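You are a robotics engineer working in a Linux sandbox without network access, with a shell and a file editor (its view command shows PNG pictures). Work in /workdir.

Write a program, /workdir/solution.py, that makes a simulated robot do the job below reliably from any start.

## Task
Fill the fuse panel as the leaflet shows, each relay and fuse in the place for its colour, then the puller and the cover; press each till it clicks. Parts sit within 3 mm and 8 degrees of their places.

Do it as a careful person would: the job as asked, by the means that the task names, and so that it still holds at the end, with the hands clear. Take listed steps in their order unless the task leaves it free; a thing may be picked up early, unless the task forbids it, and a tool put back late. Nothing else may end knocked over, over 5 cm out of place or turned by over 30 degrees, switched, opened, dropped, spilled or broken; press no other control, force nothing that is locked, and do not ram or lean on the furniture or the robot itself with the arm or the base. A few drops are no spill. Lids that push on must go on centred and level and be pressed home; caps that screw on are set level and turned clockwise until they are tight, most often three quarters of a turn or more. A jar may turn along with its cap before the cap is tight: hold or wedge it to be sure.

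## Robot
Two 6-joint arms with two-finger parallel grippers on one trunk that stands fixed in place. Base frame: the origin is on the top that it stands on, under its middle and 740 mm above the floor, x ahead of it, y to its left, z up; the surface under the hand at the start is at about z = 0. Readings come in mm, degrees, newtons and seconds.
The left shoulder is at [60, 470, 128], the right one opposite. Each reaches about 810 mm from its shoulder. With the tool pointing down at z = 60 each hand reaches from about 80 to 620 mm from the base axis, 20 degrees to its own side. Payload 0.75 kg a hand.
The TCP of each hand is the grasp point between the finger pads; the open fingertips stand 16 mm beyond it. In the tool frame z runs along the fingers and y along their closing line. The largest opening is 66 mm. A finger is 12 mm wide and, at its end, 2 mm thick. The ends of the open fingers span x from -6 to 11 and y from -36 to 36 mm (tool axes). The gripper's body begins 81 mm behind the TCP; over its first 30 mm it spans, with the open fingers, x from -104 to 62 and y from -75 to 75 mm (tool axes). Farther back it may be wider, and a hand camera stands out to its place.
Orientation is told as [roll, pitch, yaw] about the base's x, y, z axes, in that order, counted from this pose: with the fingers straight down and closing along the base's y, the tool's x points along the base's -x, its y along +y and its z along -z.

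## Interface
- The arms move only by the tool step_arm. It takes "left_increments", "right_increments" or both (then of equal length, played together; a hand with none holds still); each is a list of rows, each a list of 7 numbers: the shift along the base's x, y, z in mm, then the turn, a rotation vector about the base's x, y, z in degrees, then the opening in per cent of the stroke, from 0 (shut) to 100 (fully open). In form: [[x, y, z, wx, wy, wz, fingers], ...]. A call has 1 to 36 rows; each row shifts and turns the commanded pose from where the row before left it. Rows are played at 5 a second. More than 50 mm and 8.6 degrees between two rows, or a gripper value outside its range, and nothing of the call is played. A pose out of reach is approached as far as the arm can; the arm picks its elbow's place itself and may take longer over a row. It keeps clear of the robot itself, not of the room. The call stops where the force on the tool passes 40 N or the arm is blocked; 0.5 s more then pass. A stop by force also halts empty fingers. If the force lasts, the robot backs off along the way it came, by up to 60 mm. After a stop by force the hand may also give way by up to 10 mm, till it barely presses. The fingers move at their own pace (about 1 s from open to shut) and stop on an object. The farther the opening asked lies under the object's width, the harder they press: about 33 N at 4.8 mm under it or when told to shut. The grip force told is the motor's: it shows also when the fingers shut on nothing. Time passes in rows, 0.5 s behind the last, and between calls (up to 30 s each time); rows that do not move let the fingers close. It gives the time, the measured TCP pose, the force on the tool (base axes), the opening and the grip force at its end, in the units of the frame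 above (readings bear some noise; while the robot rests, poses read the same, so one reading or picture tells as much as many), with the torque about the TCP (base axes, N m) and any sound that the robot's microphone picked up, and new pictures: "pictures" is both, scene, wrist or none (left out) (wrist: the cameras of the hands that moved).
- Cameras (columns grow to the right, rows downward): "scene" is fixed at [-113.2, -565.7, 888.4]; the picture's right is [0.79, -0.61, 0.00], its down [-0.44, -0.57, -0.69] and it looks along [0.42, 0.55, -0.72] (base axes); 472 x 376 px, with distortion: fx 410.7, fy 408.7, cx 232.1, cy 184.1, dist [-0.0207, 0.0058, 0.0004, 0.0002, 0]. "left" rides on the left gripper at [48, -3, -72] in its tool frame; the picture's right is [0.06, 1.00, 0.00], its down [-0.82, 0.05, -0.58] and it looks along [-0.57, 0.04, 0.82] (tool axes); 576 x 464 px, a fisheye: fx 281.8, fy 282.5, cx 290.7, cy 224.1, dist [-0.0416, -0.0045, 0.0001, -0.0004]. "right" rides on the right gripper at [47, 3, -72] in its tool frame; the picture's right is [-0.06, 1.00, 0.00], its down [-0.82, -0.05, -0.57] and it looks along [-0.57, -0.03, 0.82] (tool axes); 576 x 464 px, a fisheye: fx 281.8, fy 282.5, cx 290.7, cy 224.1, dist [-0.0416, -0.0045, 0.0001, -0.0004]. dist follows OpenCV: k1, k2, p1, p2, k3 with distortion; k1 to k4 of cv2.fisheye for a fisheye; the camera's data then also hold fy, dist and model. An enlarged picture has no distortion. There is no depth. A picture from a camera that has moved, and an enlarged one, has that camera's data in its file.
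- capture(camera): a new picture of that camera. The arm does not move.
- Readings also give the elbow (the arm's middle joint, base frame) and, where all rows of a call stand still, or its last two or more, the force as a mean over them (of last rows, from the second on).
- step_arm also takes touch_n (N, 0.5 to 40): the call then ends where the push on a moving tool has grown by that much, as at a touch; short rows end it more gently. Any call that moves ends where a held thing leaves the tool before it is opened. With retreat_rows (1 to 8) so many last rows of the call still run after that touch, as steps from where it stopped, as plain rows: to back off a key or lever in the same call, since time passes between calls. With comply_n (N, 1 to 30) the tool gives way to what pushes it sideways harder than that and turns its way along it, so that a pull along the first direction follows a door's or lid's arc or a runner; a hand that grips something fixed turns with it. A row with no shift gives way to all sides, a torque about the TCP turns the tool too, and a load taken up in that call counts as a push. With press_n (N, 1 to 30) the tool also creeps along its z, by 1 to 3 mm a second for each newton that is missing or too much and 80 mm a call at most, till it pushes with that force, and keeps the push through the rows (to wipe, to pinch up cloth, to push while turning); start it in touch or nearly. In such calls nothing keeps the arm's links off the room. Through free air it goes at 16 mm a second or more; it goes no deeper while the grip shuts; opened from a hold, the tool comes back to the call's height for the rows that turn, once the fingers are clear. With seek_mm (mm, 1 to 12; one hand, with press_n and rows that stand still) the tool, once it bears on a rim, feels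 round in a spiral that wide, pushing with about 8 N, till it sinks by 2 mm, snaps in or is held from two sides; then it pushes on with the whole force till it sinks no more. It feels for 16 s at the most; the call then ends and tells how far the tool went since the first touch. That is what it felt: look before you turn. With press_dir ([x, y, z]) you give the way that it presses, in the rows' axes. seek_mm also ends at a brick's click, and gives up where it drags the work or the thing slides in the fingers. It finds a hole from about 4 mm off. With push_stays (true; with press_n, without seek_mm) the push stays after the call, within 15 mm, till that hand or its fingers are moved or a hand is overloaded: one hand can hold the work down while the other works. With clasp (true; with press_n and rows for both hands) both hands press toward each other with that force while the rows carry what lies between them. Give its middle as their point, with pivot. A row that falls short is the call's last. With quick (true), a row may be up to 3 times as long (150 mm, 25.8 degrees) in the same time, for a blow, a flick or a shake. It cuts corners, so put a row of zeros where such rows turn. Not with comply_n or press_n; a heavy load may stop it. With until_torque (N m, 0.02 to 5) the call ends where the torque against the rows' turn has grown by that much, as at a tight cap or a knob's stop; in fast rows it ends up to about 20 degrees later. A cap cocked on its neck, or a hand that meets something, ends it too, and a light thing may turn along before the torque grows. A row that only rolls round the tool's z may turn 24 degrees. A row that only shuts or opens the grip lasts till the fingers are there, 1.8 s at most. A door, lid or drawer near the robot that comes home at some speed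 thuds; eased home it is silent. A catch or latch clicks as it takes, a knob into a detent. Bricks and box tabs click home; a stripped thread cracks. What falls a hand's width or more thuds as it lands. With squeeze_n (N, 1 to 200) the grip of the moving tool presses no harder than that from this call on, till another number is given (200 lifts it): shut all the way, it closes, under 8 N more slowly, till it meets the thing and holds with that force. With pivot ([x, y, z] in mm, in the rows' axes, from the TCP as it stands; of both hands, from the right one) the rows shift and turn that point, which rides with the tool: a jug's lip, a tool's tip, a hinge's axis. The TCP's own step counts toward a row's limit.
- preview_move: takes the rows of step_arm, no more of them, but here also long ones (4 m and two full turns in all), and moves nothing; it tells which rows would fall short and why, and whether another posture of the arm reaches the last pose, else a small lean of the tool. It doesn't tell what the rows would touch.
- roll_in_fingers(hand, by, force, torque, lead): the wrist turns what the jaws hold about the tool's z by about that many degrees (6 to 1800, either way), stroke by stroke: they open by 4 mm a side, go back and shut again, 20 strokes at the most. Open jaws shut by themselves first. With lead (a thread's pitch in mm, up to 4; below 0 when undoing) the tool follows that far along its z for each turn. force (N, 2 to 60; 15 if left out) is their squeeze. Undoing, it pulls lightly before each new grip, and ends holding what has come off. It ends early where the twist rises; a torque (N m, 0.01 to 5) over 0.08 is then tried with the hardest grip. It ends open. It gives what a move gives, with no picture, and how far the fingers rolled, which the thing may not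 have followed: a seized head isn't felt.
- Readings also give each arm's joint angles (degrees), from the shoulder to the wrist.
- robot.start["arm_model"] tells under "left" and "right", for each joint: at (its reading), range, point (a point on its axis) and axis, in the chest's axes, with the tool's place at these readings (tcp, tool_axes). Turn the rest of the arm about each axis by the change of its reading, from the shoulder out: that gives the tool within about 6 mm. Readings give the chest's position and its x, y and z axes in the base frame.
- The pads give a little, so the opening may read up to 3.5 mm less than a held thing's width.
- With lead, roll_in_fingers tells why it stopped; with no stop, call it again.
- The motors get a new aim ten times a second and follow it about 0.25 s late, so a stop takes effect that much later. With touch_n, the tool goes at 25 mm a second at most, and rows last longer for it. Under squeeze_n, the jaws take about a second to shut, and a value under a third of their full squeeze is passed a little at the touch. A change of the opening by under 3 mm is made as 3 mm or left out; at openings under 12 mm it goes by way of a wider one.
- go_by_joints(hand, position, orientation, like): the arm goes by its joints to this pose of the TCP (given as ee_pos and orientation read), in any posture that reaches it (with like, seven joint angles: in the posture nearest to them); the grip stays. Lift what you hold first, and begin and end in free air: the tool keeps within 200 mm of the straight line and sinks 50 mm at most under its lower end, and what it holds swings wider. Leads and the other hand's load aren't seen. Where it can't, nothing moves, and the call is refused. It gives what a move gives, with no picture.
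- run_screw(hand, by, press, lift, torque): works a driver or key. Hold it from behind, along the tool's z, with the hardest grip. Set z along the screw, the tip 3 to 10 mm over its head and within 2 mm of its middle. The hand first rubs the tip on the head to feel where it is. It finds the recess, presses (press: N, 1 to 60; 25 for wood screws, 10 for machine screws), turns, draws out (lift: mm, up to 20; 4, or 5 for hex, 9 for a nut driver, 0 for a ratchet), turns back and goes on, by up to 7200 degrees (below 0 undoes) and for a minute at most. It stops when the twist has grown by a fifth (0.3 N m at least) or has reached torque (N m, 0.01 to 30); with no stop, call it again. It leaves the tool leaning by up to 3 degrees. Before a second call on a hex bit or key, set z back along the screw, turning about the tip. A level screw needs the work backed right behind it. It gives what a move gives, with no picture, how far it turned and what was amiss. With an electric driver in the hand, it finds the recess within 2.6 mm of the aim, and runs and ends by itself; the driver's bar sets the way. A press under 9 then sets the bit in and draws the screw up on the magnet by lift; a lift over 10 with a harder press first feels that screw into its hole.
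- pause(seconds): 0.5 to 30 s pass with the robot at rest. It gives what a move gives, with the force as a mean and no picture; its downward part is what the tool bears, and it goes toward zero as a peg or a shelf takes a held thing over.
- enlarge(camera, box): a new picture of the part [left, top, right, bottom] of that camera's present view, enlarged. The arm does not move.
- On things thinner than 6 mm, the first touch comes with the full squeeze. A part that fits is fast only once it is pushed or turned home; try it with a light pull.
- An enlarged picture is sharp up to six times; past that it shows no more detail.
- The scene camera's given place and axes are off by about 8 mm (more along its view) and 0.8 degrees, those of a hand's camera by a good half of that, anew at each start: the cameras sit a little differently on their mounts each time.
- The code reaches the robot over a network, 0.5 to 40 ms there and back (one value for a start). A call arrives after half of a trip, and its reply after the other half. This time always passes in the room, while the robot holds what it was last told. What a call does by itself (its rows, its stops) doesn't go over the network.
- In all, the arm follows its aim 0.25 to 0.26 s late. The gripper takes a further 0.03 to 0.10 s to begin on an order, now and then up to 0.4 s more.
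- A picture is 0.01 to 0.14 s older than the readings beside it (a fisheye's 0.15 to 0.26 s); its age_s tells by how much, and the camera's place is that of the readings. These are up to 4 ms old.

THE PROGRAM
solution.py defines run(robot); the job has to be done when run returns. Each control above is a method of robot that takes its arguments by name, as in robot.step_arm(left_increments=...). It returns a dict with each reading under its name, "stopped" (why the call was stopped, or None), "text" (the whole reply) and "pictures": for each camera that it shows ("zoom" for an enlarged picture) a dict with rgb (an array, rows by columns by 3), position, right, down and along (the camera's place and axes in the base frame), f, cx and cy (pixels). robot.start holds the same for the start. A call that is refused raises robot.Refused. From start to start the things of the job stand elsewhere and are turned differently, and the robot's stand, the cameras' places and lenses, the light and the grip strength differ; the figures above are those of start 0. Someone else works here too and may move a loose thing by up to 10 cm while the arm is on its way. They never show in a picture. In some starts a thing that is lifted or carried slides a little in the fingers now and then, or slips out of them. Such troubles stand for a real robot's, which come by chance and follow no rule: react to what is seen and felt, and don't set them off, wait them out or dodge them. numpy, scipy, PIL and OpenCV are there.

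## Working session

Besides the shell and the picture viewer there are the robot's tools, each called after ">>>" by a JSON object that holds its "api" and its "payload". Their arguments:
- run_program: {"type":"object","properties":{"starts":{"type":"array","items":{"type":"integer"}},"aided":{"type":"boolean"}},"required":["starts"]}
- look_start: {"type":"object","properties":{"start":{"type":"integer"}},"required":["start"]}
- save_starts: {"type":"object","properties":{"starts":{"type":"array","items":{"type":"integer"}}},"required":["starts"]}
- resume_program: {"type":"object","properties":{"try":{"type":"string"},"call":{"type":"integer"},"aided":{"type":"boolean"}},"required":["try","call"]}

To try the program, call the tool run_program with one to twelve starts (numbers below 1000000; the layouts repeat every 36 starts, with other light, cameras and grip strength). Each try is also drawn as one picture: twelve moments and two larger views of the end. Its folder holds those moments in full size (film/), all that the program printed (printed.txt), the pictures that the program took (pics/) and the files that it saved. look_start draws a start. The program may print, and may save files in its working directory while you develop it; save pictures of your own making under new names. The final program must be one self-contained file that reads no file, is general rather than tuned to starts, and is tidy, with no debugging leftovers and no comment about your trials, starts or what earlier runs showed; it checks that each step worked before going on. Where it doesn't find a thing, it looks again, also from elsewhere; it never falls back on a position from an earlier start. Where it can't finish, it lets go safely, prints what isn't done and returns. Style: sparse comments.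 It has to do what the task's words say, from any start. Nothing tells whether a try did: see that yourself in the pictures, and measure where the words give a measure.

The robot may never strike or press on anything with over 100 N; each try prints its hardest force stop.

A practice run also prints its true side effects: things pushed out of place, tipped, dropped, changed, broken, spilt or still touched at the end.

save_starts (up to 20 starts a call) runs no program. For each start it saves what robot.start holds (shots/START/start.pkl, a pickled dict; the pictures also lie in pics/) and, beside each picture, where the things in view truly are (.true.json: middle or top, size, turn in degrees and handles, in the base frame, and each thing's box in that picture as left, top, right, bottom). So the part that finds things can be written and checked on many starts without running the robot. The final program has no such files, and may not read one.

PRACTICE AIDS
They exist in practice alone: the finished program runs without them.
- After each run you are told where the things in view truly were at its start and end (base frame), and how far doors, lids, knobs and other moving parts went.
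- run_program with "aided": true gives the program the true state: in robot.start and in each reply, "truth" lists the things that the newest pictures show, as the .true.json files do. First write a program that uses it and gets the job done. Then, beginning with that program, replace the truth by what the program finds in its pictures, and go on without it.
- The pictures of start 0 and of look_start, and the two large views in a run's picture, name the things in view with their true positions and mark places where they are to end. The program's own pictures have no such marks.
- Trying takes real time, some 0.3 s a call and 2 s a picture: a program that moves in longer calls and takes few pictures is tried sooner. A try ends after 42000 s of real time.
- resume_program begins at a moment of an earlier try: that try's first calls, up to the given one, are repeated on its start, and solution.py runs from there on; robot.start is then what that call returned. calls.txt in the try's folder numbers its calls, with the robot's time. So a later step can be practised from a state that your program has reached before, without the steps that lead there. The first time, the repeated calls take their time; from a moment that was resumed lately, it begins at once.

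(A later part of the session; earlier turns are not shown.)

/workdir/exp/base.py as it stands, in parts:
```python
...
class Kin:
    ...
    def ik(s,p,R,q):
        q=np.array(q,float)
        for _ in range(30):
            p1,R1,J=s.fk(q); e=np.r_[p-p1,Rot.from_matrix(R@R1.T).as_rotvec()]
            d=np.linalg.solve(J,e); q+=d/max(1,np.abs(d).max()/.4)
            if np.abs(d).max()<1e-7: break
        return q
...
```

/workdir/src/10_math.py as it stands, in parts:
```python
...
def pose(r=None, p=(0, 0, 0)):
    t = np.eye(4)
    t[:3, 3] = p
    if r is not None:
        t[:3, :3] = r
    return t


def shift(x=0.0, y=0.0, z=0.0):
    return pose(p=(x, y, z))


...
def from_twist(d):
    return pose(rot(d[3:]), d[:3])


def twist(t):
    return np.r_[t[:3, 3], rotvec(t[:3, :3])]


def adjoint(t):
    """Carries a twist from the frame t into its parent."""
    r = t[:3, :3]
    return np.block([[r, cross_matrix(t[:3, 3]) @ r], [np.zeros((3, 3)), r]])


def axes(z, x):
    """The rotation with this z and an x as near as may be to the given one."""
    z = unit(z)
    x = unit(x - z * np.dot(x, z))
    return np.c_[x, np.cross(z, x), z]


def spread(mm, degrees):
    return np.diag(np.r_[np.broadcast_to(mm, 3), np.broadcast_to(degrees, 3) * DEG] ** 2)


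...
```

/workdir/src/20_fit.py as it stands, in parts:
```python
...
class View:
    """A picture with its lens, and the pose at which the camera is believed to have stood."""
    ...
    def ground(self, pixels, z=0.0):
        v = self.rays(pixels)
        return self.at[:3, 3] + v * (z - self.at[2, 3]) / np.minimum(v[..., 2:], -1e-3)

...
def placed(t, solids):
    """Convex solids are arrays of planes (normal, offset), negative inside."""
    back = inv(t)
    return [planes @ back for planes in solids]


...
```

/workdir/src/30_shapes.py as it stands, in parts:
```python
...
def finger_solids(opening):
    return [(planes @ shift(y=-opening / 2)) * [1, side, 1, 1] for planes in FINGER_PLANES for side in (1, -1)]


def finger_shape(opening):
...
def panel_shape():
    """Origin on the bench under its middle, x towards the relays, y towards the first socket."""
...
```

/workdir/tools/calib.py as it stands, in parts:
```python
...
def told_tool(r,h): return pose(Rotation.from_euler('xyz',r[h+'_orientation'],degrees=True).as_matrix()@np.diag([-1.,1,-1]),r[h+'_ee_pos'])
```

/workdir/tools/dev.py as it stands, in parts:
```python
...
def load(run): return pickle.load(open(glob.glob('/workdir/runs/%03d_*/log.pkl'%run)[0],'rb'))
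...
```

>>> {"api": "run_program", "payload": {"starts": [2,4,10,13]}}

```text
start 2: the program ran to its end; ended at 304 s after 63 calls; force stops 0; side effects: none; picture: runs/007_start2/film.png
truly, at the start (base frame, mm): cube relay middle [455.0, 125.0, 14.0], turned 84.0 degrees; cube relay middle [117.0, -114.0, 14.0], turned -141.0 degrees; cube relay middle [139.0, -178.0, 14.0], turned -139.0 degrees; slim relay middle [153.0, -3.0, 8.0], turned -163.0 degrees; slim relay middle [470.0, -264.0, 8.0], turned 170.0 degrees; maxi fuse middle [383.0, 350.0, 4.0], turned -69.0 degrees; maxi fuse middle [429.0, -21.0, 4.0], turned -102.0 degrees; maxi fuse middle [456.0, 207.0, 4.0], turned 56.0 degrees; maxi fuse middle [430.0, 46.0, 4.0], turned -151.0 degrees; maxi fuse middle [180.0, 320.0, 4.0], turned 100.0 degrees; maxi fuse middle [331.0, 348.0, 4.0], turned 9.0 degrees; maxi fuse middle [153.0, 46.0, 4.0], turned -11.0 degrees; maxi fuse middle [485.0, 289.0, 4.0], turned 26.0 degrees; fuse puller middle [381.0, -206.0, 25.0], turned -90.0 degrees; panel cover middle [327.0, 481.0, 38.0], turned -179.0 degrees; relay carrier middle [325.0, -180.0, 8.0], turned -90.0 degrees
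truly, at the end (base frame, mm): cube relay middle [455.0, 125.0, 14.0], turned 84.0 degrees; cube relay middle [117.0, -114.0, 14.0], turned -141.0 degrees; cube relay middle [139.0, -178.0, 14.0], turned -139.0 degrees; slim relay middle [153.0, -3.0, 8.0], turned -163.0 degrees; slim relay middle [470.0, -264.0, 8.0], turned 170.0 degrees; maxi fuse middle [383.0, 350.0, 4.0], turned -69.0 degrees; maxi fuse middle [429.0, -21.0, 4.0], turned -102.0 degrees; maxi fuse middle [456.0, 207.0, 4.0], turned 56.0 degrees; maxi fuse middle [430.0, 46.0, 4.0], turned -151.0 degrees; maxi fuse middle [180.0, 320.0, 4.0], turned 100.0 degrees; maxi fuse middle [331.0, 348.0, 4.0], turned 9.0 degrees; maxi fuse middle [153.0, 46.0, 4.0], turned -11.0 degrees; maxi fuse middle [485.0, 289.0, 4.0], turned 26.0 degrees; fuse puller middle [381.0, -206.0, 25.0], turned -90.0 degrees; panel cover middle [327.0, 481.0, 38.0], turned -179.0 degrees; filter cap middle [365.0, -400.0, 47.0], turned -90.0 degrees
207.83255100250244

start 4: the program crashed; ended at 0 s after 0 calls; force stops 0; side effects: none; picture: runs/007_start4/film.png
truly, at the start (base frame, mm): cube relay middle [157.0, -281.0, 14.0], turned -149.0 degrees; cube relay middle [429.0, -272.0, 14.0], turned -167.0 degrees; cube relay middle [188.0, 161.0, 14.0], turned -107.0 degrees; slim relay middle [453.0, -209.0, 8.0], turned -117.0 degrees; slim relay middle [419.0, 101.0, 8.0], turned 0.0 degrees; maxi fuse middle [369.0, 177.0, 7.0], turned 89.0 degrees; maxi fuse middle [147.0, 3.0, 4.0], turned -164.0 degrees; maxi fuse middle [479.0, 124.0, 4.0], turned 102.0 degrees; maxi fuse middle [442.0, 233.0, 4.0], turned -19.0 degrees; maxi fuse middle [441.0, -6.0, 4.0], turned 132.0 degrees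; maxi fuse middle [473.0, 169.0, 4.0], turned -44.0 degrees; maxi fuse middle [465.0, 279.0, 4.0], turned -100.0 degrees; maxi fuse middle [138.0, 84.0, 4.0], turned -16.0 degrees; fuse puller middle [386.0, -238.0, 25.0], turned -84.0 degrees; panel cover middle [471.0, 438.0, 38.0], turned -86.0 degrees; spare fuse middle [325.0, 218.0, 21.0], turned -90.0 degrees
truly, at the end (base frame, mm): cube relay middle [157.0, -281.0, 14.0], turned -149.0 degrees; cube relay middle [429.0, -272.0, 14.0], turned -167.0 degrees; cube relay middle [188.0, 161.0, 14.0], turned -107.0 degrees; slim relay middle [453.0, -209.0, 8.0], turned -117.0 degrees; slim relay middle [419.0, 101.0, 8.0], turned 0.0 degrees; maxi fuse middle [369.0, 177.0, 7.0], turned 89.0 degrees; maxi fuse middle [147.0, 3.0, 4.0], turned -164.0 degrees; maxi fuse middle [479.0, 124.0, 4.0], turned 102.0 degrees; maxi fuse middle [442.0, 233.0, 4.0], turned -19.0 degrees; maxi fuse middle [441.0, -6.0, 4.0], turned 132.0 degrees; maxi fuse middle [473.0, 169.0, 4.0], turned -44.0 degrees; maxi fuse middle [465.0, 279.0, 4.0], turned -100.0 degrees; maxi fuse middle [138.0, 84.0, 4.0], turned -16.0 degrees; fuse puller middle [386.0, -238.0, 25.0], turned -84.0 degrees; panel cover middle [471.0, 438.0, 38.0], turned -86.0 degrees; spare fuse middle [325.0, 218.0, 21.0], turned -90.0 degrees
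0.1275012493133545
Traceback (most recent call last):
  File "solution.py", line 110, in run
    p=x.cmd[h][0].copy(); p[2]=max(p[2],260); x.jgo(h,p,[0,0,0],quiet=True); x.jgo(h,[280,sg*420,270],[0,0,0],quiet=True)
                                              ~~~~~^^^^^^^^^^^^^^^^^^^^^^^^
  File "solution.py", line 92, in jgo
    q=s.solve(h,p,R); q0=s.q[h]; n=int(rate*max(1,np.abs(q-q0).max()/np.radians(5))+1)
  File "solution.py", line 78, in solve
    if best is None: raise ValueError('no ik %s %s'%(h,p))
                     ^^^^^^^^^^^^^^^^^^^^^^^^^^^^^^^^^^^^^
ValueError: no ik left [348.6  51.2 260. ]

start 10: the program ran to its end; ended at 288 s after 61 calls; force stops 0; side effects: none; picture: runs/007_start10/film.png
truly, at the start (base frame, mm): cube relay middle [202.0, -80.0, 14.0], turned 72.0 degrees; cube relay middle [466.0, -68.0, 14.0], turned 61.0 degrees; cube relay middle [433.0, -243.0, 14.0], turned 129.0 degrees; slim relay middle [196.0, 18.0, 8.0], turned -129.0 degrees; slim relay middle [204.0, -147.0, 8.0], turned -67.0 degrees; maxi fuse middle [472.0, 242.0, 4.0], turned -41.0 degrees; maxi fuse middle [404.0, 115.0, 4.0], turned 9.0 degrees; maxi fuse middle [439.0, -153.0, 4.0], turned -158.0 degrees; maxi fuse middle [121.0, 62.0, 4.0], turned -169.0 degrees; maxi fuse middle [405.0, -30.0, 4.0], turned 98.0 degrees; maxi fuse middle [270.0, 103.0, 12.0], turned -158.0 degrees; maxi fuse middle [202.0, 245.0, 4.0], turned -77.0 degrees; maxi fuse middle [466.0, 88.0, 4.0], turned 52.0 degrees; fuse puller middle [275.0, -308.0, 25.0], turned -112.0 degrees; panel cover middle [363.0, 425.0, 38.0], turned 179.0 degrees; spare fuse middle [325.0, 168.0, 21.0], turned -90.0 degrees
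truly, at the end (base frame, mm): cube relay middle [202.0, -80.0, 14.0], turned 72.0 degrees; cube relay middle [466.0, -68.0, 14.0], turned 61.0 degrees; cube relay middle [433.0, -243.0, 14.0], turned 129.0 degrees; slim relay middle [196.0, 18.0, 8.0], turned -129.0 degrees; slim relay middle [204.0, -147.0, 8.0], turned -67.0 degrees; maxi fuse middle [472.0, 242.0, 4.0], turned -41.0 degrees; maxi fuse middle [404.0, 115.0, 4.0], turned 9.0 degrees; maxi fuse middle [439.0, -153.0, 4.0], turned -158.0 degrees; maxi fuse middle [121.0, 62.0, 4.0], turned -169.0 degrees; maxi fuse middle [405.0, -30.0, 4.0], turned 98.0 degrees; maxi fuse middle [270.0, 103.0, 12.0], turned -158.0 degrees; maxi fuse middle [202.0, 245.0, 4.0], turned -77.0 degrees; maxi fuse middle [466.0, 88.0, 4.0], turned 52.0 degrees; fuse puller middle [275.0, -308.0, 25.0], turned -112.0 degrees; panel cover middle [363.0, 425.0, 38.0], turned 179.0 degrees; filter cap middle [365.0, -450.0, 47.0], turned -90.0 degrees
206.5905315876007

start 13: the program ran to its end; ended at 320 s after 64 calls; force stops 0; side effects: none; picture: runs/007_start13/film.png
truly, at the start (base frame, mm): cube relay middle [246.0, -239.0, 14.0], turned -108.0 degrees; cube relay middle [322.0, -350.0, 14.0], turned -103.0 degrees; cube relay middle [149.0, -139.0, 14.0], turned 132.0 degrees; slim relay middle [456.0, -21.0, 8.0], turned 99.0 degrees; slim relay middle [113.0, -203.0, 8.0], turned -170.0 degrees; maxi fuse middle [390.0, 119.0, 6.0], turned 43.0 degrees; maxi fuse middle [200.0, 54.0, 4.0], turned 132.0 degrees; maxi fuse middle [174.0, 137.0, 4.0], turned -110.0 degrees; maxi fuse middle [454.0, 176.0, 4.0], turned -82.0 degrees; maxi fuse middle [280.0, 286.0, 4.0], turned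 -111.0 degrees; maxi fuse middle [210.0, -57.0, 4.0], turned 47.0 degrees; maxi fuse middle [174.0, 325.0, 4.0], turned 156.0 degrees; maxi fuse middle [457.0, 111.0, 4.0], turned 96.0 degrees; fuse puller middle [431.0, -225.0, 25.0], turned -84.0 degrees; panel cover middle [417.0, 414.0, 38.0], turned -176.0 degrees; spare fuse middle [325.0, 168.0, 21.0], turned -90.0 degrees
truly, at the end (base frame, mm): cube relay middle [246.0, -239.0, 14.0], turned -108.0 degrees; cube relay middle [322.0, -350.0, 14.0], turned -103.0 degrees; cube relay middle [149.0, -139.0, 14.0], turned 132.0 degrees; slim relay middle [456.0, -21.0, 8.0], turned 99.0 degrees; slim relay middle [113.0, -203.0, 8.0], turned -170.0 degrees; maxi fuse middle [390.0, 119.0, 6.0], turned 43.0 degrees; maxi fuse middle [200.0, 54.0, 4.0], turned 132.0 degrees; maxi fuse middle [174.0, 137.0, 4.0], turned -110.0 degrees; maxi fuse middle [454.0, 176.0, 4.0], turned -82.0 degrees; maxi fuse middle [280.0, 286.0, 4.0], turned -111.0 degrees; maxi fuse middle [210.0, -57.0, 4.0], turned 47.0 degrees; maxi fuse middle [457.0, 111.0, 4.0], turned 96.0 degrees; fuse puller middle [431.0, -225.0, 25.0], turned -84.0 degrees; panel cover middle [417.0, 414.0, 38.0], turned -176.0 degrees; filter cap middle [365.0, -450.0, 47.0], turned -90.0 degrees; filter element middle [255.0, -470.0, 31.0], turned -90.0 degrees
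226.253000497818
```

```bash
cd /workdir; ls runs
```

```text
002_start1
003_start0
004_start0
005_start0
006_start0
007_start10
007_start13
007_start2
007_start4
```

```bash
cd /workdir
cat > exp/armdata.py <<'EOF'
exec(open('/workdir/tools/dev.py').read())
sys.path.insert(0,'/workdir/exp'); from kin import Kin
JI=[0,1,3,4,5,6]; S=panel_shape()
def mounts(st):
    M={}
    for h in HANDS:
        v=View(st['pictures'][h]); v.at=inv(told_tool(st,h))@v.at
        f=Fit(finger_shape(66),np.eye(4),adjoint(v.at)@spread([3,3,5],[.3,.3,.5])@adjoint(v.at).T,[v],floor=.03); M[h]=(v.at,inv(f.at)@v.at)
    return M
def labels(v):
    x=v.rgb.astype(np.float32)+10; hsv=cv2.cvtColor(x/265,cv2.COLOR_RGB2HSV); H,Sa,V=hsv.transpose(2,0,1); out={}
    for n,m in dict(green=(H>85)&(H<155)&(Sa>.25),blue=(H>200)&(H<240)&(Sa>.42)&(V>.4),red=((H<10)|(H>340))&(Sa>.5)).items():
        k,l,st,c=cv2.connectedComponentsWithStats(cv2.morphologyEx(m.astype(np.uint8),cv2.MORPH_CLOSE,np.ones((3,3)))); out[n]=[v.ground(c[i],30) for i in range(1,k) if st[i,4]>25]
    best=None
    for b in out['blue']:
        for r in out['red']:
            for g in out['green']:
                e=np.linalg.norm((b+r)/2-g)+abs(np.linalg.norm(b-r)-44)*.3
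                if e<6 and (best is None or e<best[0]): best=(e,g,b-r)
    if best: R=axes(EZ,np.cross(best[2],EZ)); return pose(R,best[1]-R@[-53,11,30])
for run in sys.argv[1:]:
    d=pickle.load(open(f'/workdir/runs/{run}/log.pkl','rb')); M=mounts(d['start']); K={h:Kin(d['start'],h) for h in HANDS}; out=[]; prev=d['start']; ims=[]; known=[]
    items=[(h,r) for r in d['log'] for h in HANDS if h in r.get('pictures',{})]
    guess=[labels(View(r['pictures'][h])) for h,r in items]; med=from_twist(np.median([twist(g) for g in guess if g is not None],0)); print(twist(med),sum(g is not None for g in guess))
    for (h,r),g in zip(items,guess):
        v=View(r['pictures'][h]); scr=placed(v.at@inv(M[h][1]),finger_solids(66)); best=None
        for k in range(6):
            g0=g if g is not None and k<4 else med; A=adjoint(inv(g0)@v.at) if g0 is med else adjoint(shift(-53,11,30)); C=A@spread([3,3,8] if g0 is not med else 6,2)@A.T
            f=Fit(S,g0@from_twist(np.linalg.cholesky(C)@np.random.default_rng(k).normal(size=6)*(k>0)*.7),C,[v],scr)
            if f.count and (best is None or f.score>best.score): best=f
            if best and best.share>.85: break
        f=Fit(S,best.at,spread(5,3),[v],scr,searches=0)
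        q0=np.radians(np.array(r[h+'_joint angles'])[JI]); T=v.told@inv(M[h][0]); q=K[h].ik(T[:3,3],T[:3,:3],q0); qc=K[h].ik(*r['cmd'][h][:2],q0)
        out.append(dict(h=h,q=q,q0=q0,qc=qc,cam=inv(f.at)@v.at,cov=f.cov,told=v.told,share=f.share,count=f.count,F=r[h+'_force'],M=r[h+'_ft_torque']))
    print(run,[(round(float(o['share']),2)) for o in out])
    pickle.dump(dict(obs=out,M=M,start={k:v for k,v in d['start'].items() if k!='pictures'}),open(f'/workdir/exp/arm_{run}.pkl','wb'))
EOF
time python3 exp/armdata.py 007_start2 007_start10 007_start13
```

```text
[322.86  36.38   0.     0.     0.     0.01] 24
007_start2 [0.91, 0.92, 0.86, 0.99, 0.91, 0.96, 0.84, 0.85, 0.95, 0.97, 0.93, 0.97, 0.92, 0.98, 0.89, 0.95, 0.94, 0.91, 0.96, 0.92, 0.86, 0.93, 0.91, 0.94, 0.9, 0.89, 0.91, 0.95, 0.9, 0.92, 0.94, 0.89, 0.94, 0.94, 0.97, 0.91, 0.94, 0.96, 0.89, 0.91, 0.88, 0.91, 0.98, 0.97]
[317.13 -14.96   0.     0.     0.     0.09] 15
007_start10 [0.87, 0.91, 0.9, 0.92, 0.91, 0.91, 0.9, 0.93, 0.91, 0.91, 0.9, 0.95, 0.93, 0.92, 0.94, 0.91, 0.94, 0.95, 0.93, 0.95, 0.9, 0.9, 0.93, 0.97, 0.98, 0.92, 0.93, 0.89, 0.92, 0.86, 0.96, 0.87, 0.98, 0.9, 0.94, 0.91, 0.93, 0.95, 0.97, 0.98, 0.94, 0.91, 0.88, 0.95]
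[319.23 -10.12   0.     0.     0.    -0.02] 30
007_start13 [0.98, 0.94, 0.97, 0.9, 0.96, 0.92, 0.97, 0.97, 0.97, 0.97, 0.9, 0.94, 0.95, 0.88, 0.95, 0.9, 0.96, 0.89, 0.91, 0.93, 0.98, 0.91, 0.92, 0.93, 0.86, 0.85, 0.98, 0.92, 0.98, 0.94, 0.87, 0.92, 0.92, 0.89, 0.9, 0.94, 0.93, 0.95, 0.95, 0.94, 0.91, 0.98, 0.9, 0.94]
real	0m21.876s
user	0m40.973s
sys	0m0.962s
```

```bash
cd /workdir && ls -la . src tools exp runs | head -100
```

```text
.:
total 52
drwxr-xr-x 10 agent agent 4096 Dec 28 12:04 .
drwxr-xr-x 22 root  root  4096 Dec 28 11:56 ..
drwxr-xr-x  2 agent agent 4096 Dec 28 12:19 exp
drwxr-xr-x  2 agent agent 4096 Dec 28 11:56 pics
drwxr-xr-x 11 agent agent 4096 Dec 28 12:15 runs
drwxr-xr-x 22 agent agent 4096 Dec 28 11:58 shots
-rw-r--r--  1 agent agent 7601 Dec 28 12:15 solution.py
drwxr-xr-x  2 agent agent 4096 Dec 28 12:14 src
drwxr-xr-x  3 agent agent 4096 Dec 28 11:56 start0
drwxr-xr-x  2 agent agent 4096 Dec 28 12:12 tools
drwxr-xr-x  2 agent agent 4096 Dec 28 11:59 v

exp:
total 208
drwxr-xr-x  2 agent agent  4096 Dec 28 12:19 .
drwxr-xr-x 10 agent agent  4096 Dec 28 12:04 ..
-rw-r--r--  1 agent agent 47793 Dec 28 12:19 arm_007_start10.pkl
-rw-r--r--  1 agent agent 47790 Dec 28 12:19 arm_007_start13.pkl
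-rw-r--r--  1 agent agent 47788 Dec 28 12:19 arm_007_start2.pkl
-rw-r--r--  1 agent agent  2733 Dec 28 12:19 armdata.py
-rw-r--r--  1 agent agent  5852 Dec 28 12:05 base.py
-rw-r--r--  1 agent agent  2187 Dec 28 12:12 calfinger.py
-rw-r--r--  1 agent agent  2185 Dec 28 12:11 calpanel.py
-rw-r--r--  1 agent agent  2236 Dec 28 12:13 calpanel2.py
-rw-r--r--  1 agent agent   764 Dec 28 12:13 calpanel3.py
-rw-r--r--  1 agent agent  3791 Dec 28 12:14 calparts.py
-rw-r--r--  1 agent agent  1358 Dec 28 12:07 cam.py
-rw-r--r--  1 agent agent  1239 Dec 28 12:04 kin.py
-rw-r--r--  1 agent agent  2402 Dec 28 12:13 panelP.pkl
-rw-r--r--  1 agent agent  2066 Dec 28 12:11 poses4.pkl
-rw-r--r--  1 agent agent   799 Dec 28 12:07 sfm.pkl
-rw-r--r--  1 agent agent  3242 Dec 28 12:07 sfm.py

runs:
total 44
drwxr-xr-x 11 agent agent 4096 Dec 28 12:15 .
drwxr-xr-x 10 agent agent 4096 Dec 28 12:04 ..
drwxr-xr-x  3 agent agent 4096 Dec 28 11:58 002_start1
drwxr-xr-x  4 agent agent 4096 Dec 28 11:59 003_start0
drwxr-xr-x  4 agent agent 4096 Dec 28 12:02 004_start0
drwxr-xr-x  4 agent agent 4096 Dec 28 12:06 005_start0
drwxr-xr-x  4 agent agent 4096 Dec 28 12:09 006_start0
drwxr-xr-x  4 agent agent 4096 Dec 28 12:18 007_start10
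drwxr-xr-x  4 agent agent 4096 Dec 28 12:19 007_start13
drwxr-xr-x  4 agent agent 4096 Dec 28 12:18 007_start2
drwxr-xr-x  4 agent agent 4096 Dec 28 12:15 007_start4

src:
total 28
drwxr-xr-x  2 agent agent  4096 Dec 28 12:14 .
drwxr-xr-x 10 agent agent  4096 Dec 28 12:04 ..
-rw-r--r--  1 agent agent  2544 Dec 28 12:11 10_math.py
-rw-r--r--  1 agent agent 12125 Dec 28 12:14 20_fit.py
-rw-r--r--  1 agent agent  2762 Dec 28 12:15 30_shapes.py

tools:
total 28
drwxr-xr-x  2 agent agent 4096 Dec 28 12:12 .
drwxr-xr-x 10 agent agent 4096 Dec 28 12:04 ..
-rw-r--r--  1 agent agent 2854 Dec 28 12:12 calib.py
-rw-r--r--  1 agent agent 1390 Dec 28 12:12 dev.py
-rw-r--r--  1 agent agent  647 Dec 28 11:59 mont.py
-rw-r--r--  1 agent agent 1264 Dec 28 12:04 plot.py
-rw-r--r--  1 agent agent  384 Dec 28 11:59 startsmont.py
```

```bash
cd /workdir && cat src/10_math.py src/20_fit.py src/30_shapes.py
```

```text
"""Fills the fuse panel: relays, fuses, puller, cover.

One hand lifts a part off the bench, the other takes it over by its top and plugs it in. All places
come from the hand cameras, by fitting the known shapes to the edges in their pictures.
Units: mm, radians, N. A pose is a 4 x 4 matrix; a twist is (shift, rotation vector).
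"""
import itertools

import cv2
import numpy as np
from scipy.spatial import ConvexHull
from scipy.spatial.transform import Rotation

HANDS = ('left', 'right')
OTHER = {'left': 'right', 'right': 'left'}
DEG = np.pi / 180
EX, EY, EZ = np.eye(3)


class Trouble(Exception):
    """A step did not work out."""


# ---------------------------------------------------------------- poses

def unit(v):
    v = np.asarray(v, float)
    return v / (np.linalg.norm(v, axis=-1, keepdims=True) + 1e-12)


def cross_matrix(v):
    return np.array([[0, -v[2], v[1]], [v[2], 0, -v[0]], [-v[1], v[0], 0]])


def rot(w):
    angle = np.sqrt(np.dot(w, w))
    if angle < 1e-12:
        return np.eye(3)
    k = cross_matrix(np.asarray(w) / angle)
    return np.eye(3) + np.sin(angle) * k + (1 - np.cos(angle)) * k @ k


def rotvec(r):
    v = np.array([r[2, 1] - r[1, 2], r[0, 2] - r[2, 0], r[1, 0] - r[0, 1]]) / 2
    sin, cos = np.sqrt(v @ v), (np.trace(r) - 1) / 2
    if cos < -0.99:
        return Rotation.from_matrix(r).as_rotvec()
    return v * np.arctan2(sin, cos) / sin if sin > 1e-12 else v


def pose(r=None, p=(0, 0, 0)):
    t = np.eye(4)
    t[:3, 3] = p
    if r is not None:
        t[:3, :3] = r
    return t


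def shift(x=0.0, y=0.0, z=0.0):
    return pose(p=(x, y, z))


def turn(axis, degrees):
    return pose(rot(np.asarray(axis) * degrees * DEG))


def inv(t):
    return pose(t[:3, :3].T, -t[:3, :3].T @ t[:3, 3])


def apply(t, points):
    return np.asarray(points, float) @ t[:3, :3].T + t[:3, 3]


def from_twist(d):
    return pose(rot(d[3:]), d[:3])


def twist(t):
    return np.r_[t[:3, 3], rotvec(t[:3, :3])]


def adjoint(t):
    """Carries a twist from the frame t into its parent."""
    r = t[:3, :3]
    return np.block([[r, cross_matrix(t[:3, 3]) @ r], [np.zeros((3, 3)), r]])


def axes(z, x):
    """The rotation with this z and an x as near as may be to the given one."""
    z = unit(z)
    x = unit(x - z * np.dot(x, z))
    return np.c_[x, np.cross(z, x), z]


def spread(mm, degrees):
    return np.diag(np.r_[np.broadcast_to(mm, 3), np.broadcast_to(degrees, 3) * DEG] ** 2)


def lean(direction, target=EZ):
    return np.arccos(np.clip(np.dot(direction, target), -1, 1)) / DEG


# ---------------------------------------------------------------- pictures and shape fitting

class View:
    """A picture with its lens, and the pose at which the camera is believed to have stood."""

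    def __init__(self, picture, at=None):
        self.rgb = picture['rgb']
        self.f = np.array([picture['f'], picture.get('fy', picture['f'])], float)
        self.c = np.array([picture['cx'], picture['cy']], float) - 0.5
        self.k = picture['dist'] if picture.get('model') == 'fisheye' else None
        u, _, vt = np.linalg.svd(np.c_[picture['right'], picture['down'], picture['along']])
        self.told = pose(u @ vt, picture['position'])
        self.at = self.told if at is None else at
        self.size = np.array(self.rgb.shape[1::-1])
        self.log = cv2.GaussianBlur(np.log(self.rgb.astype(np.float32) + 25), (0, 0), 0.7)

    def bend(self, angle):
        a2, k = angle * angle, self.k
        return 1 + a2 * (k[0] + a2 * (k[1] + a2 * (k[2] + a2 * k[3])))

    def project(self, points):
        v = apply(inv(self.at), points)
        if self.k is None:
            return v[..., :2] / np.maximum(v[..., 2:], 1e-3) * self.f + self.c
        r = np.hypot(v[..., 0], v[..., 1]) + 1e-9
        angle = np.minimum(np.arctan2(r, v[..., 2]), 1.5)
        return v[..., :2] * (angle * self.bend(angle) / r)[..., None] * self.f + self.c

    def rays(self, pixels):
        m = (np.asarray(pixels, float) - self.c) / self.f
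        if self.k is None:
            v = unit(np.concatenate([m, np.ones_like(m[..., :1])], -1))
        else:
            angle = r = np.hypot(m[..., 0], m[..., 1]) + 1e-9
            for _ in range(5):
                angle = r / self.bend(angle)
            v = np.concatenate([m * (np.sin(angle) / r)[..., None], np.cos(angle)[..., None]], -1)
        return v @ self.at[:3, :3].T

    def ground(self, pixels, z=0.0):
        v = self.rays(pixels)
        return self.at[:3, 3] + v * (z - self.at[2, 3]) / np.minimum(v[..., 2:], -1e-3)

    def holds(self, pixels, margin=3):
        ok = ((pixels >= margin) & (pixels <= self.size - 1 - margin)).all(-1)
        if self.k is not None:
            ok &= np.linalg.norm(pixels - self.c, axis=-1) < self.size[0] / 2 - 8 - margin
        return ok

    def sample(self, image, pixels):
        grid = pixels.reshape(len(pixels), -1, 2).astype(np.float32)
        values = cv2.remap(image, grid, None, cv2.INTER_LINEAR, borderMode=cv2.BORDER_REPLICATE)
        return values.reshape(pixels.shape[:-1] + image.shape[2:])


def box(x, y, z):
    """Lower and upper corner; each span is (from, to), or a width about zero."""
    return np.array([(-s / 2, s / 2) if np.isscalar(s) else sorted(s) for s in (x, y, z)], float).T


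def corners(b):
    return np.array(list(itertools.product(*b.T)))


def box_planes(b):
    return np.r_[np.c_[-np.eye(3), b[0]], np.c_[np.eye(3), -b[1]]]


def placed(t, solids):
    """Convex solids are arrays of planes (normal, offset), negative inside."""
    back = inv(t)
    return [planes @ back for planes in solids]


def hidden(points, eye, solids):
    out = np.zeros(len(points), bool)
    for planes in solids:
        start = points @ planes[:, :3].T + planes[:, 3]
        slope = planes[:, :3] @ eye + planes[:, 3] - start
        at = -start / np.where(np.abs(slope) < 1e-9, 1e-9, slope)
        enter = np.where(slope < 0, at, 0).max(1)
        out |= np.maximum(enter, 0) < np.minimum(np.where(slope < 0, 1, at).min(1), 1)
    return out


class Shape:
    """Boxes, and points along those edges that show in pictures."""

    def __init__(self):
        self.boxes, self.solids, self.points = [], [], np.zeros((0, 15))

    def line(self, a, b, n1, n2, step, radius=0.0, weight=1.0, bright=0):
        """An edge between faces n1 and n2; bright tells whether face n1 is the lighter side."""
        a, b = np.asarray(a, float), np.asarray(b, float)
        length = np.linalg.norm(b - a)
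        n = max(1, round(length / step))
        end = min(0.3, (radius + 0.4) / length)
        s = end + (1 - 2 * end) * (np.arange(n) + 0.5) / n
        rest = np.r_[(b - a) / length, n1, n2, radius, weight, bright]
        self.points = np.r_[self.points, np.c_[a + s[:, None] * (b - a), np.tile(rest, (n, 1))]]

    def add(self, b, step=0.0, radius=0.0, weight=1.0, bright=0, rim=None, sides=True, foot=True):
        """A box; with a step also its edges: the upper rim, the upright sides, the foot."""
        self.boxes.append(b)
        self.solids.append(box_planes(b + [[0.1 + 0.3 * radius], [-0.1 - 0.3 * radius]]))
        if not step:
            return
        for (i, j, k), si, sj in itertools.product(((2, 0, 1), (2, 1, 0), (0, 1, 2)), (0, 1), (0, 1)):
            if (i == 0 and not sides) or (i == 2 and si == 0 and not foot) or (i == 2 and si == 1 and rim is False):
                continue
            ends = b.copy()
            ends[:, i], ends[:, j] = b[si, i], b[sj, j]
            n1, n2 = np.eye(3)[i] * (2 * si - 1), np.eye(3)[j] * (2 * sj - 1)
            self.line(*ends, n1, n2, step, radius, weight, bright if i == 2 and si else 0)

    def mark(self, x, y, z, step, weight=1.0, bright=1):
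        """A rectangle printed on a face that looks along z."""
        ring = np.array([[x[0], y[0], z], [x[1], y[0], z], [x[1], y[1], z], [x[0], y[1], z]])
        for a, b in zip(ring, np.roll(ring, -1, 0)):
            self.line(a, b, EZ, unit(unit(np.cross(b - a, EZ)) * 0.01 + EZ), step, 0, weight, bright)

    def outline(self, eye):
        """The edge points that face the eye, their directions, outward sides, weights and row numbers."""
        p, t, n1, n2, (radius, weight, bright) = *np.split(self.points[:, :12], 4, 1), self.points[:, 12:].T
        sight = unit(eye - p)
        f1, f2 = (sight * n1).sum(1), (sight * n2).sum(1)
        crease = np.minimum(f1, f2) > 0.08
        out = unit(np.cross(t, sight))
        away = np.where(crease[:, None], n2 - n1, n1 + n2)
        out *= np.sign((out * away).sum(1))[:, None]
        p = p + radius[:, None] * (np.where(crease[:, None], unit(n1 + n2), out) - n1 - n2)
        weight = weight * np.where(crease & (radius > 0), 0.5, 1)
        keep = (np.maximum(f1, f2) > 0.08) & (np.abs((sight * t).sum(1)) < 0.97)
        keep = np.flatnonzero(keep)
        keep = keep[~hidden(p[keep], eye, self.solids)]
        return p[keep], t[keep], out[keep], weight[keep], (bright * (f1 > 0.08))[keep], keep


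def edge_profiles(shape, at, view, screens, reach):
    """For each visible edge point: edge strength across it, and how a twist of the shape moves it (px)."""
    eye = view.at[:3, 3]
    p, t, out, weight, bright, index = shape.outline(apply(inv(at), eye))
    world = apply(at, p)
    u = view.project(world)
    keep = view.holds(u) & ~hidden(world, eye, screens)
    p, t, out, weight, bright, index, world, u = (a[keep] for a in (p, t, out, weight, bright, index, world, u))
    if len(p) < 4:
        return None
    slope = np.stack([view.project(world + 0.05 * at[:3, i]) - u for i in range(3)], -1) / 0.05
    along = unit(np.einsum('nij,nj->ni', slope, t))
    normal = along[:, ::-1] * [1, -1]
    normal *= np.sign(np.einsum('ni,nij,nj->n', normal, slope, out))[:, None]
    pull = np.einsum('ni,nij->nj', normal, slope)
    offsets = np.arange(-2 * reach - 2, 2 * reach + 2.1) / 2
    line = u[:, None] + offsets[None, :, None] * normal[:, None]
    colour = sum(view.sample(view.log, line + s * along[:, None]) for s in (-2, -1, 0, 1, 2)) / 5
    step = colour[:, :-4] - colour[:, 4:]
    strength = np.linalg.norm(step, axis=-1) * np.where(bright[:, None] * step.sum(-1) < 0, 0.1, 1)
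    strength *= view.holds(line[:, 2:-2], 1)
    return dict(strength=strength, jac=np.c_[pull, np.cross(p, pull)], weight=weight, u=u, normal=normal,
                index=index)


def ridges(strength, floor):
    """Sub-pixel offsets of the local maxima, and how much each counts as an edge."""
    a, b, c = strength[:, :-2], strength[:, 1:-1], strength[:, 2:]
    peak = (b > a) & (b >= c) & (b > floor)
    offset = np.arange(b.shape[1]) - (b.shape[1] - 1) / 2 + np.clip((c - a) / (4 * b - 2 * a - 2 * c + 1e-9), -.5, .5)
    return offset / 2, np.where(peak, b / (b + 4 * floor), 0)


def search(strength, jac, weight, cov, offset, floor, rng):
    """The twist that lays most points on edges, by sampling from cov and narrowing down."""
    worth = ridges(strength, floor)[1].astype(np.float32)
    middle, rows = (worth.shape[1] - 1) / 2, np.arange(len(worth))[None] * (worth.shape[1] + 2)
    info, mean = np.linalg.inv(cov), -offset
    for count in (3000, 1200, 800, 600, 600):
        width = np.clip(0.25 * np.median(np.sqrt(np.einsum('ni,ij,nj->n', jac, cov, jac))), 0.8, 4)
        soft = np.zeros_like(worth)
        for s in range(-int(4 * width), int(4 * width) + 1):
            moved = np.roll(np.pad(worth, ((0, 0), (20, 20))), s, 1)[:, 20:-20]
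            soft = np.maximum(soft, moved * np.float32(np.exp(-(s / 2 / width) ** 2 / 2)))
        soft = np.pad(soft, ((0, 0), (1, 1))).ravel()
        d = mean + rng.standard_normal((count, 6)) @ np.linalg.cholesky(cov).T
        cols = np.clip(np.rint(2 * d @ jac.T + middle).astype(int), -1, worth.shape[1]) + 1
        score = soft[rows + cols] @ weight / weight.sum()
        score -= 0.002 * np.einsum('ni,ij,nj->n', d + offset, info, d + offset)
        best = d[np.argsort(-score)[:25]]
        mean = best[:5].mean(0)
        cov = 0.8 * (best - mean).T @ (best - mean) / len(best) + 0.05 * cov
    return mean


class Fit:
    """Moves a shape from a guess, uncertain by cov in its own frame, onto the edges in the views."""

    def __init__(self, shape, guess, cov, views, screens=(), floor=0.04, searches=2):
        rng = np.random.default_rng(0)
        self.at, self.share, self.count, self.cov = guess, 0.0, 0, cov
        info = np.linalg.inv(cov)
        for stage in range(searches + 4):
            offset = twist(inv(guess) @ self.at)
            reach = 5
            if stage < searches:
                scale = 1 if stage == 0 else 0.12
                seen = self.profiles(shape, views, screens, 1)
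                if seen is None:
                    return
                sway = np.sqrt(np.einsum('ni,ij,nj->n', seen['jac'], cov * scale, seen['jac']))
                reach = int(np.clip(2.5 * np.percentile(sway, 80), 6, 70))
            seen = self.profiles(shape, views, screens, reach)
            if seen is None:
                return
            strength, jac, weight = seen['strength'], seen['jac'], seen['weight']
            if stage < searches:
                few = slice(None, None, 1 + len(jac) // 400)
                d = search(strength[few], jac[few], weight[few], cov * scale, offset * (stage == 0), floor, rng)
            else:
                where, worth = ridges(strength, floor)
                d, rows = np.zeros(6), np.arange(len(jac))
                for width in ((2.5, 2, 1.5) if stage == searches else (1.2, 0.9, 0.7)):
                    gap = where - (jac @ d)[:, None]
                    pick = np.argmax(worth * np.exp(-(gap / (1.5 * width)) ** 2 / 2), 1)
                    miss, found = gap[rows, pick], worth[rows, pick]
                    w = weight * found / (1 + (miss / width) ** 2) ** 2
                    normal = jac.T * w @ jac + info
                    d = d + np.linalg.solve(normal, jac.T @ (w * miss) - info @ (offset + d))
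                good = (np.abs(miss) < 1.2) & (found > 0)
                self.share, self.count = weight[good].sum() / weight.sum(), int(good.sum())
                self.score = (weight * found * np.exp(-miss ** 2 / 2)).sum() / weight.sum()
                self.cov, self.seen = np.linalg.inv(normal), dict(seen, miss=miss, good=good, w=w)
            self.at = self.at @ from_twist(d)

    def profiles(self, shape, views, screens, reach):
        parts = [edge_profiles(shape, self.at, view, screens, reach) for view in views]
        parts = [dict(p, view=np.full(len(p['u']), i)) for i, p in enumerate(parts) if p]
        return {key: np.concatenate([p[key] for p in parts]) for key in parts[0]} if parts else None


# ---------------------------------------------------------------- shapes

FINGER = np.array([  # corners of the finger on the tool's +y side, with the jaws shut
    [8.1, 0, 16], [-1.9, 0, 16], [8.1, 1.7, 16], [-1.9, 1.7, 16], [16.6, 23, -29], [-18, 23, -29],
    [17.5, 4.5, -35], [-25.5, 5.5, -50], [-25.5, 26, -50]])
KNUCKLE = np.array([[x, y, z] for x, z in ((17.5, -35), (29, -44), (28, -56), (21, -76), (-21, -76), (-25.5, -50))
                    for y in (4.5, 26)])
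FINGER_PLANES = [np.unique(ConvexHull(p).equations.round(4), axis=0) for p in (FINGER, KNUCKLE)]
PALM = [box((-37, 32), 150, (-97, -75)), box((-113, -37), 48, (-137, -85)), box((32, 64), 24, (-93, -68)),
        box((-37, 35), 80, (-225, -97))]


def finger_solids(opening):
    return [(planes @ shift(y=-opening / 2)) * [1, side, 1, 1] for planes in FINGER_PLANES for side in (1, -1)]


def finger_shape(opening):
    shape = Shape()
    for side in (-1, 1):
        def at(x, y, z):
            return x, side * (y + opening / 2), z
        inner, near, outer, far = -side * EY, unit([1, 0, .19]), unit([0, side, .48]), unit([-1, 0, .36])
        shape.line(at(8.1, 1.7, 16), at(13.74, 16, -14), near, outer, 1)
        shape.line(at(-1.9, 0, 16), at(-16.3, 4.1, -24), inner, far, 1.5)
        shape.line(at(8.1, 0, 16), at(-1.9, 0, 16), inner, EZ, 0.7)
        shape.line(at(8.1, 0, 16), at(8.1, 1.7, 16), near, EZ, 0.3)
        shape.line(at(8.1, 0, 16), at(15.6, 4.55, -24), inner, near, 2, weight=0.3)
    return shape


DECK, SOCKET_TOP = 30.0, 42.5
FUSE_COLOURS = ('orange', 'yellow', 'blue', 'green', 'red', 'yellow', 'orange', 'green')
SOCKETS = ([('cube', colour, 28, y) for colour, y in (('black', 72.5), ('grey', 33.5), ('black', -6.5))]
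           + [('slim', 'purple', 28, -38), ('slim', 'teal', 28, -63)]
           + [('fuse', colour, -26, 77 - 22 * i) for i, colour in enumerate(FUSE_COLOURS)]
           + [('puller', 'white', 28, -85)])
SOCKET_SIZE = {'cube': (32, 32), 'slim': (27, 18.5), 'fuse': (34, 13), 'puller': (19.8, 14)}


def panel_shape():
    """Origin on the bench under its middle, x towards the relays, y towards the first socket."""
    shape = Shape()
    for kind, _, x, y in SOCKETS:
        shape.add(box(*SOCKET_SIZE[kind], (DECK, SOCKET_TOP)) + [x, y, 0], 3.5, sides=False, foot=False,
                  bright=int(kind != 'puller'), weight=0.3 if kind == 'puller' else 1)
        if kind == 'fuse':
            shape.mark((-59.2, -46.9), (y - 9.67, y + 9.67), DECK, 3.5, weight=1.5)
    shape.add(box(126, 194, (21.5, DECK)), 8, 1, weight=0.3, sides=False, foot=False)
    shape.add(box(133, 203, (3.5, 21.5)), 8, 1, weight=0.3, foot=False)
    shape.add(box(132, 251.7, (0, 3.5)), 8, weight=0.4, sides=False, foot=False)
    return shape
```

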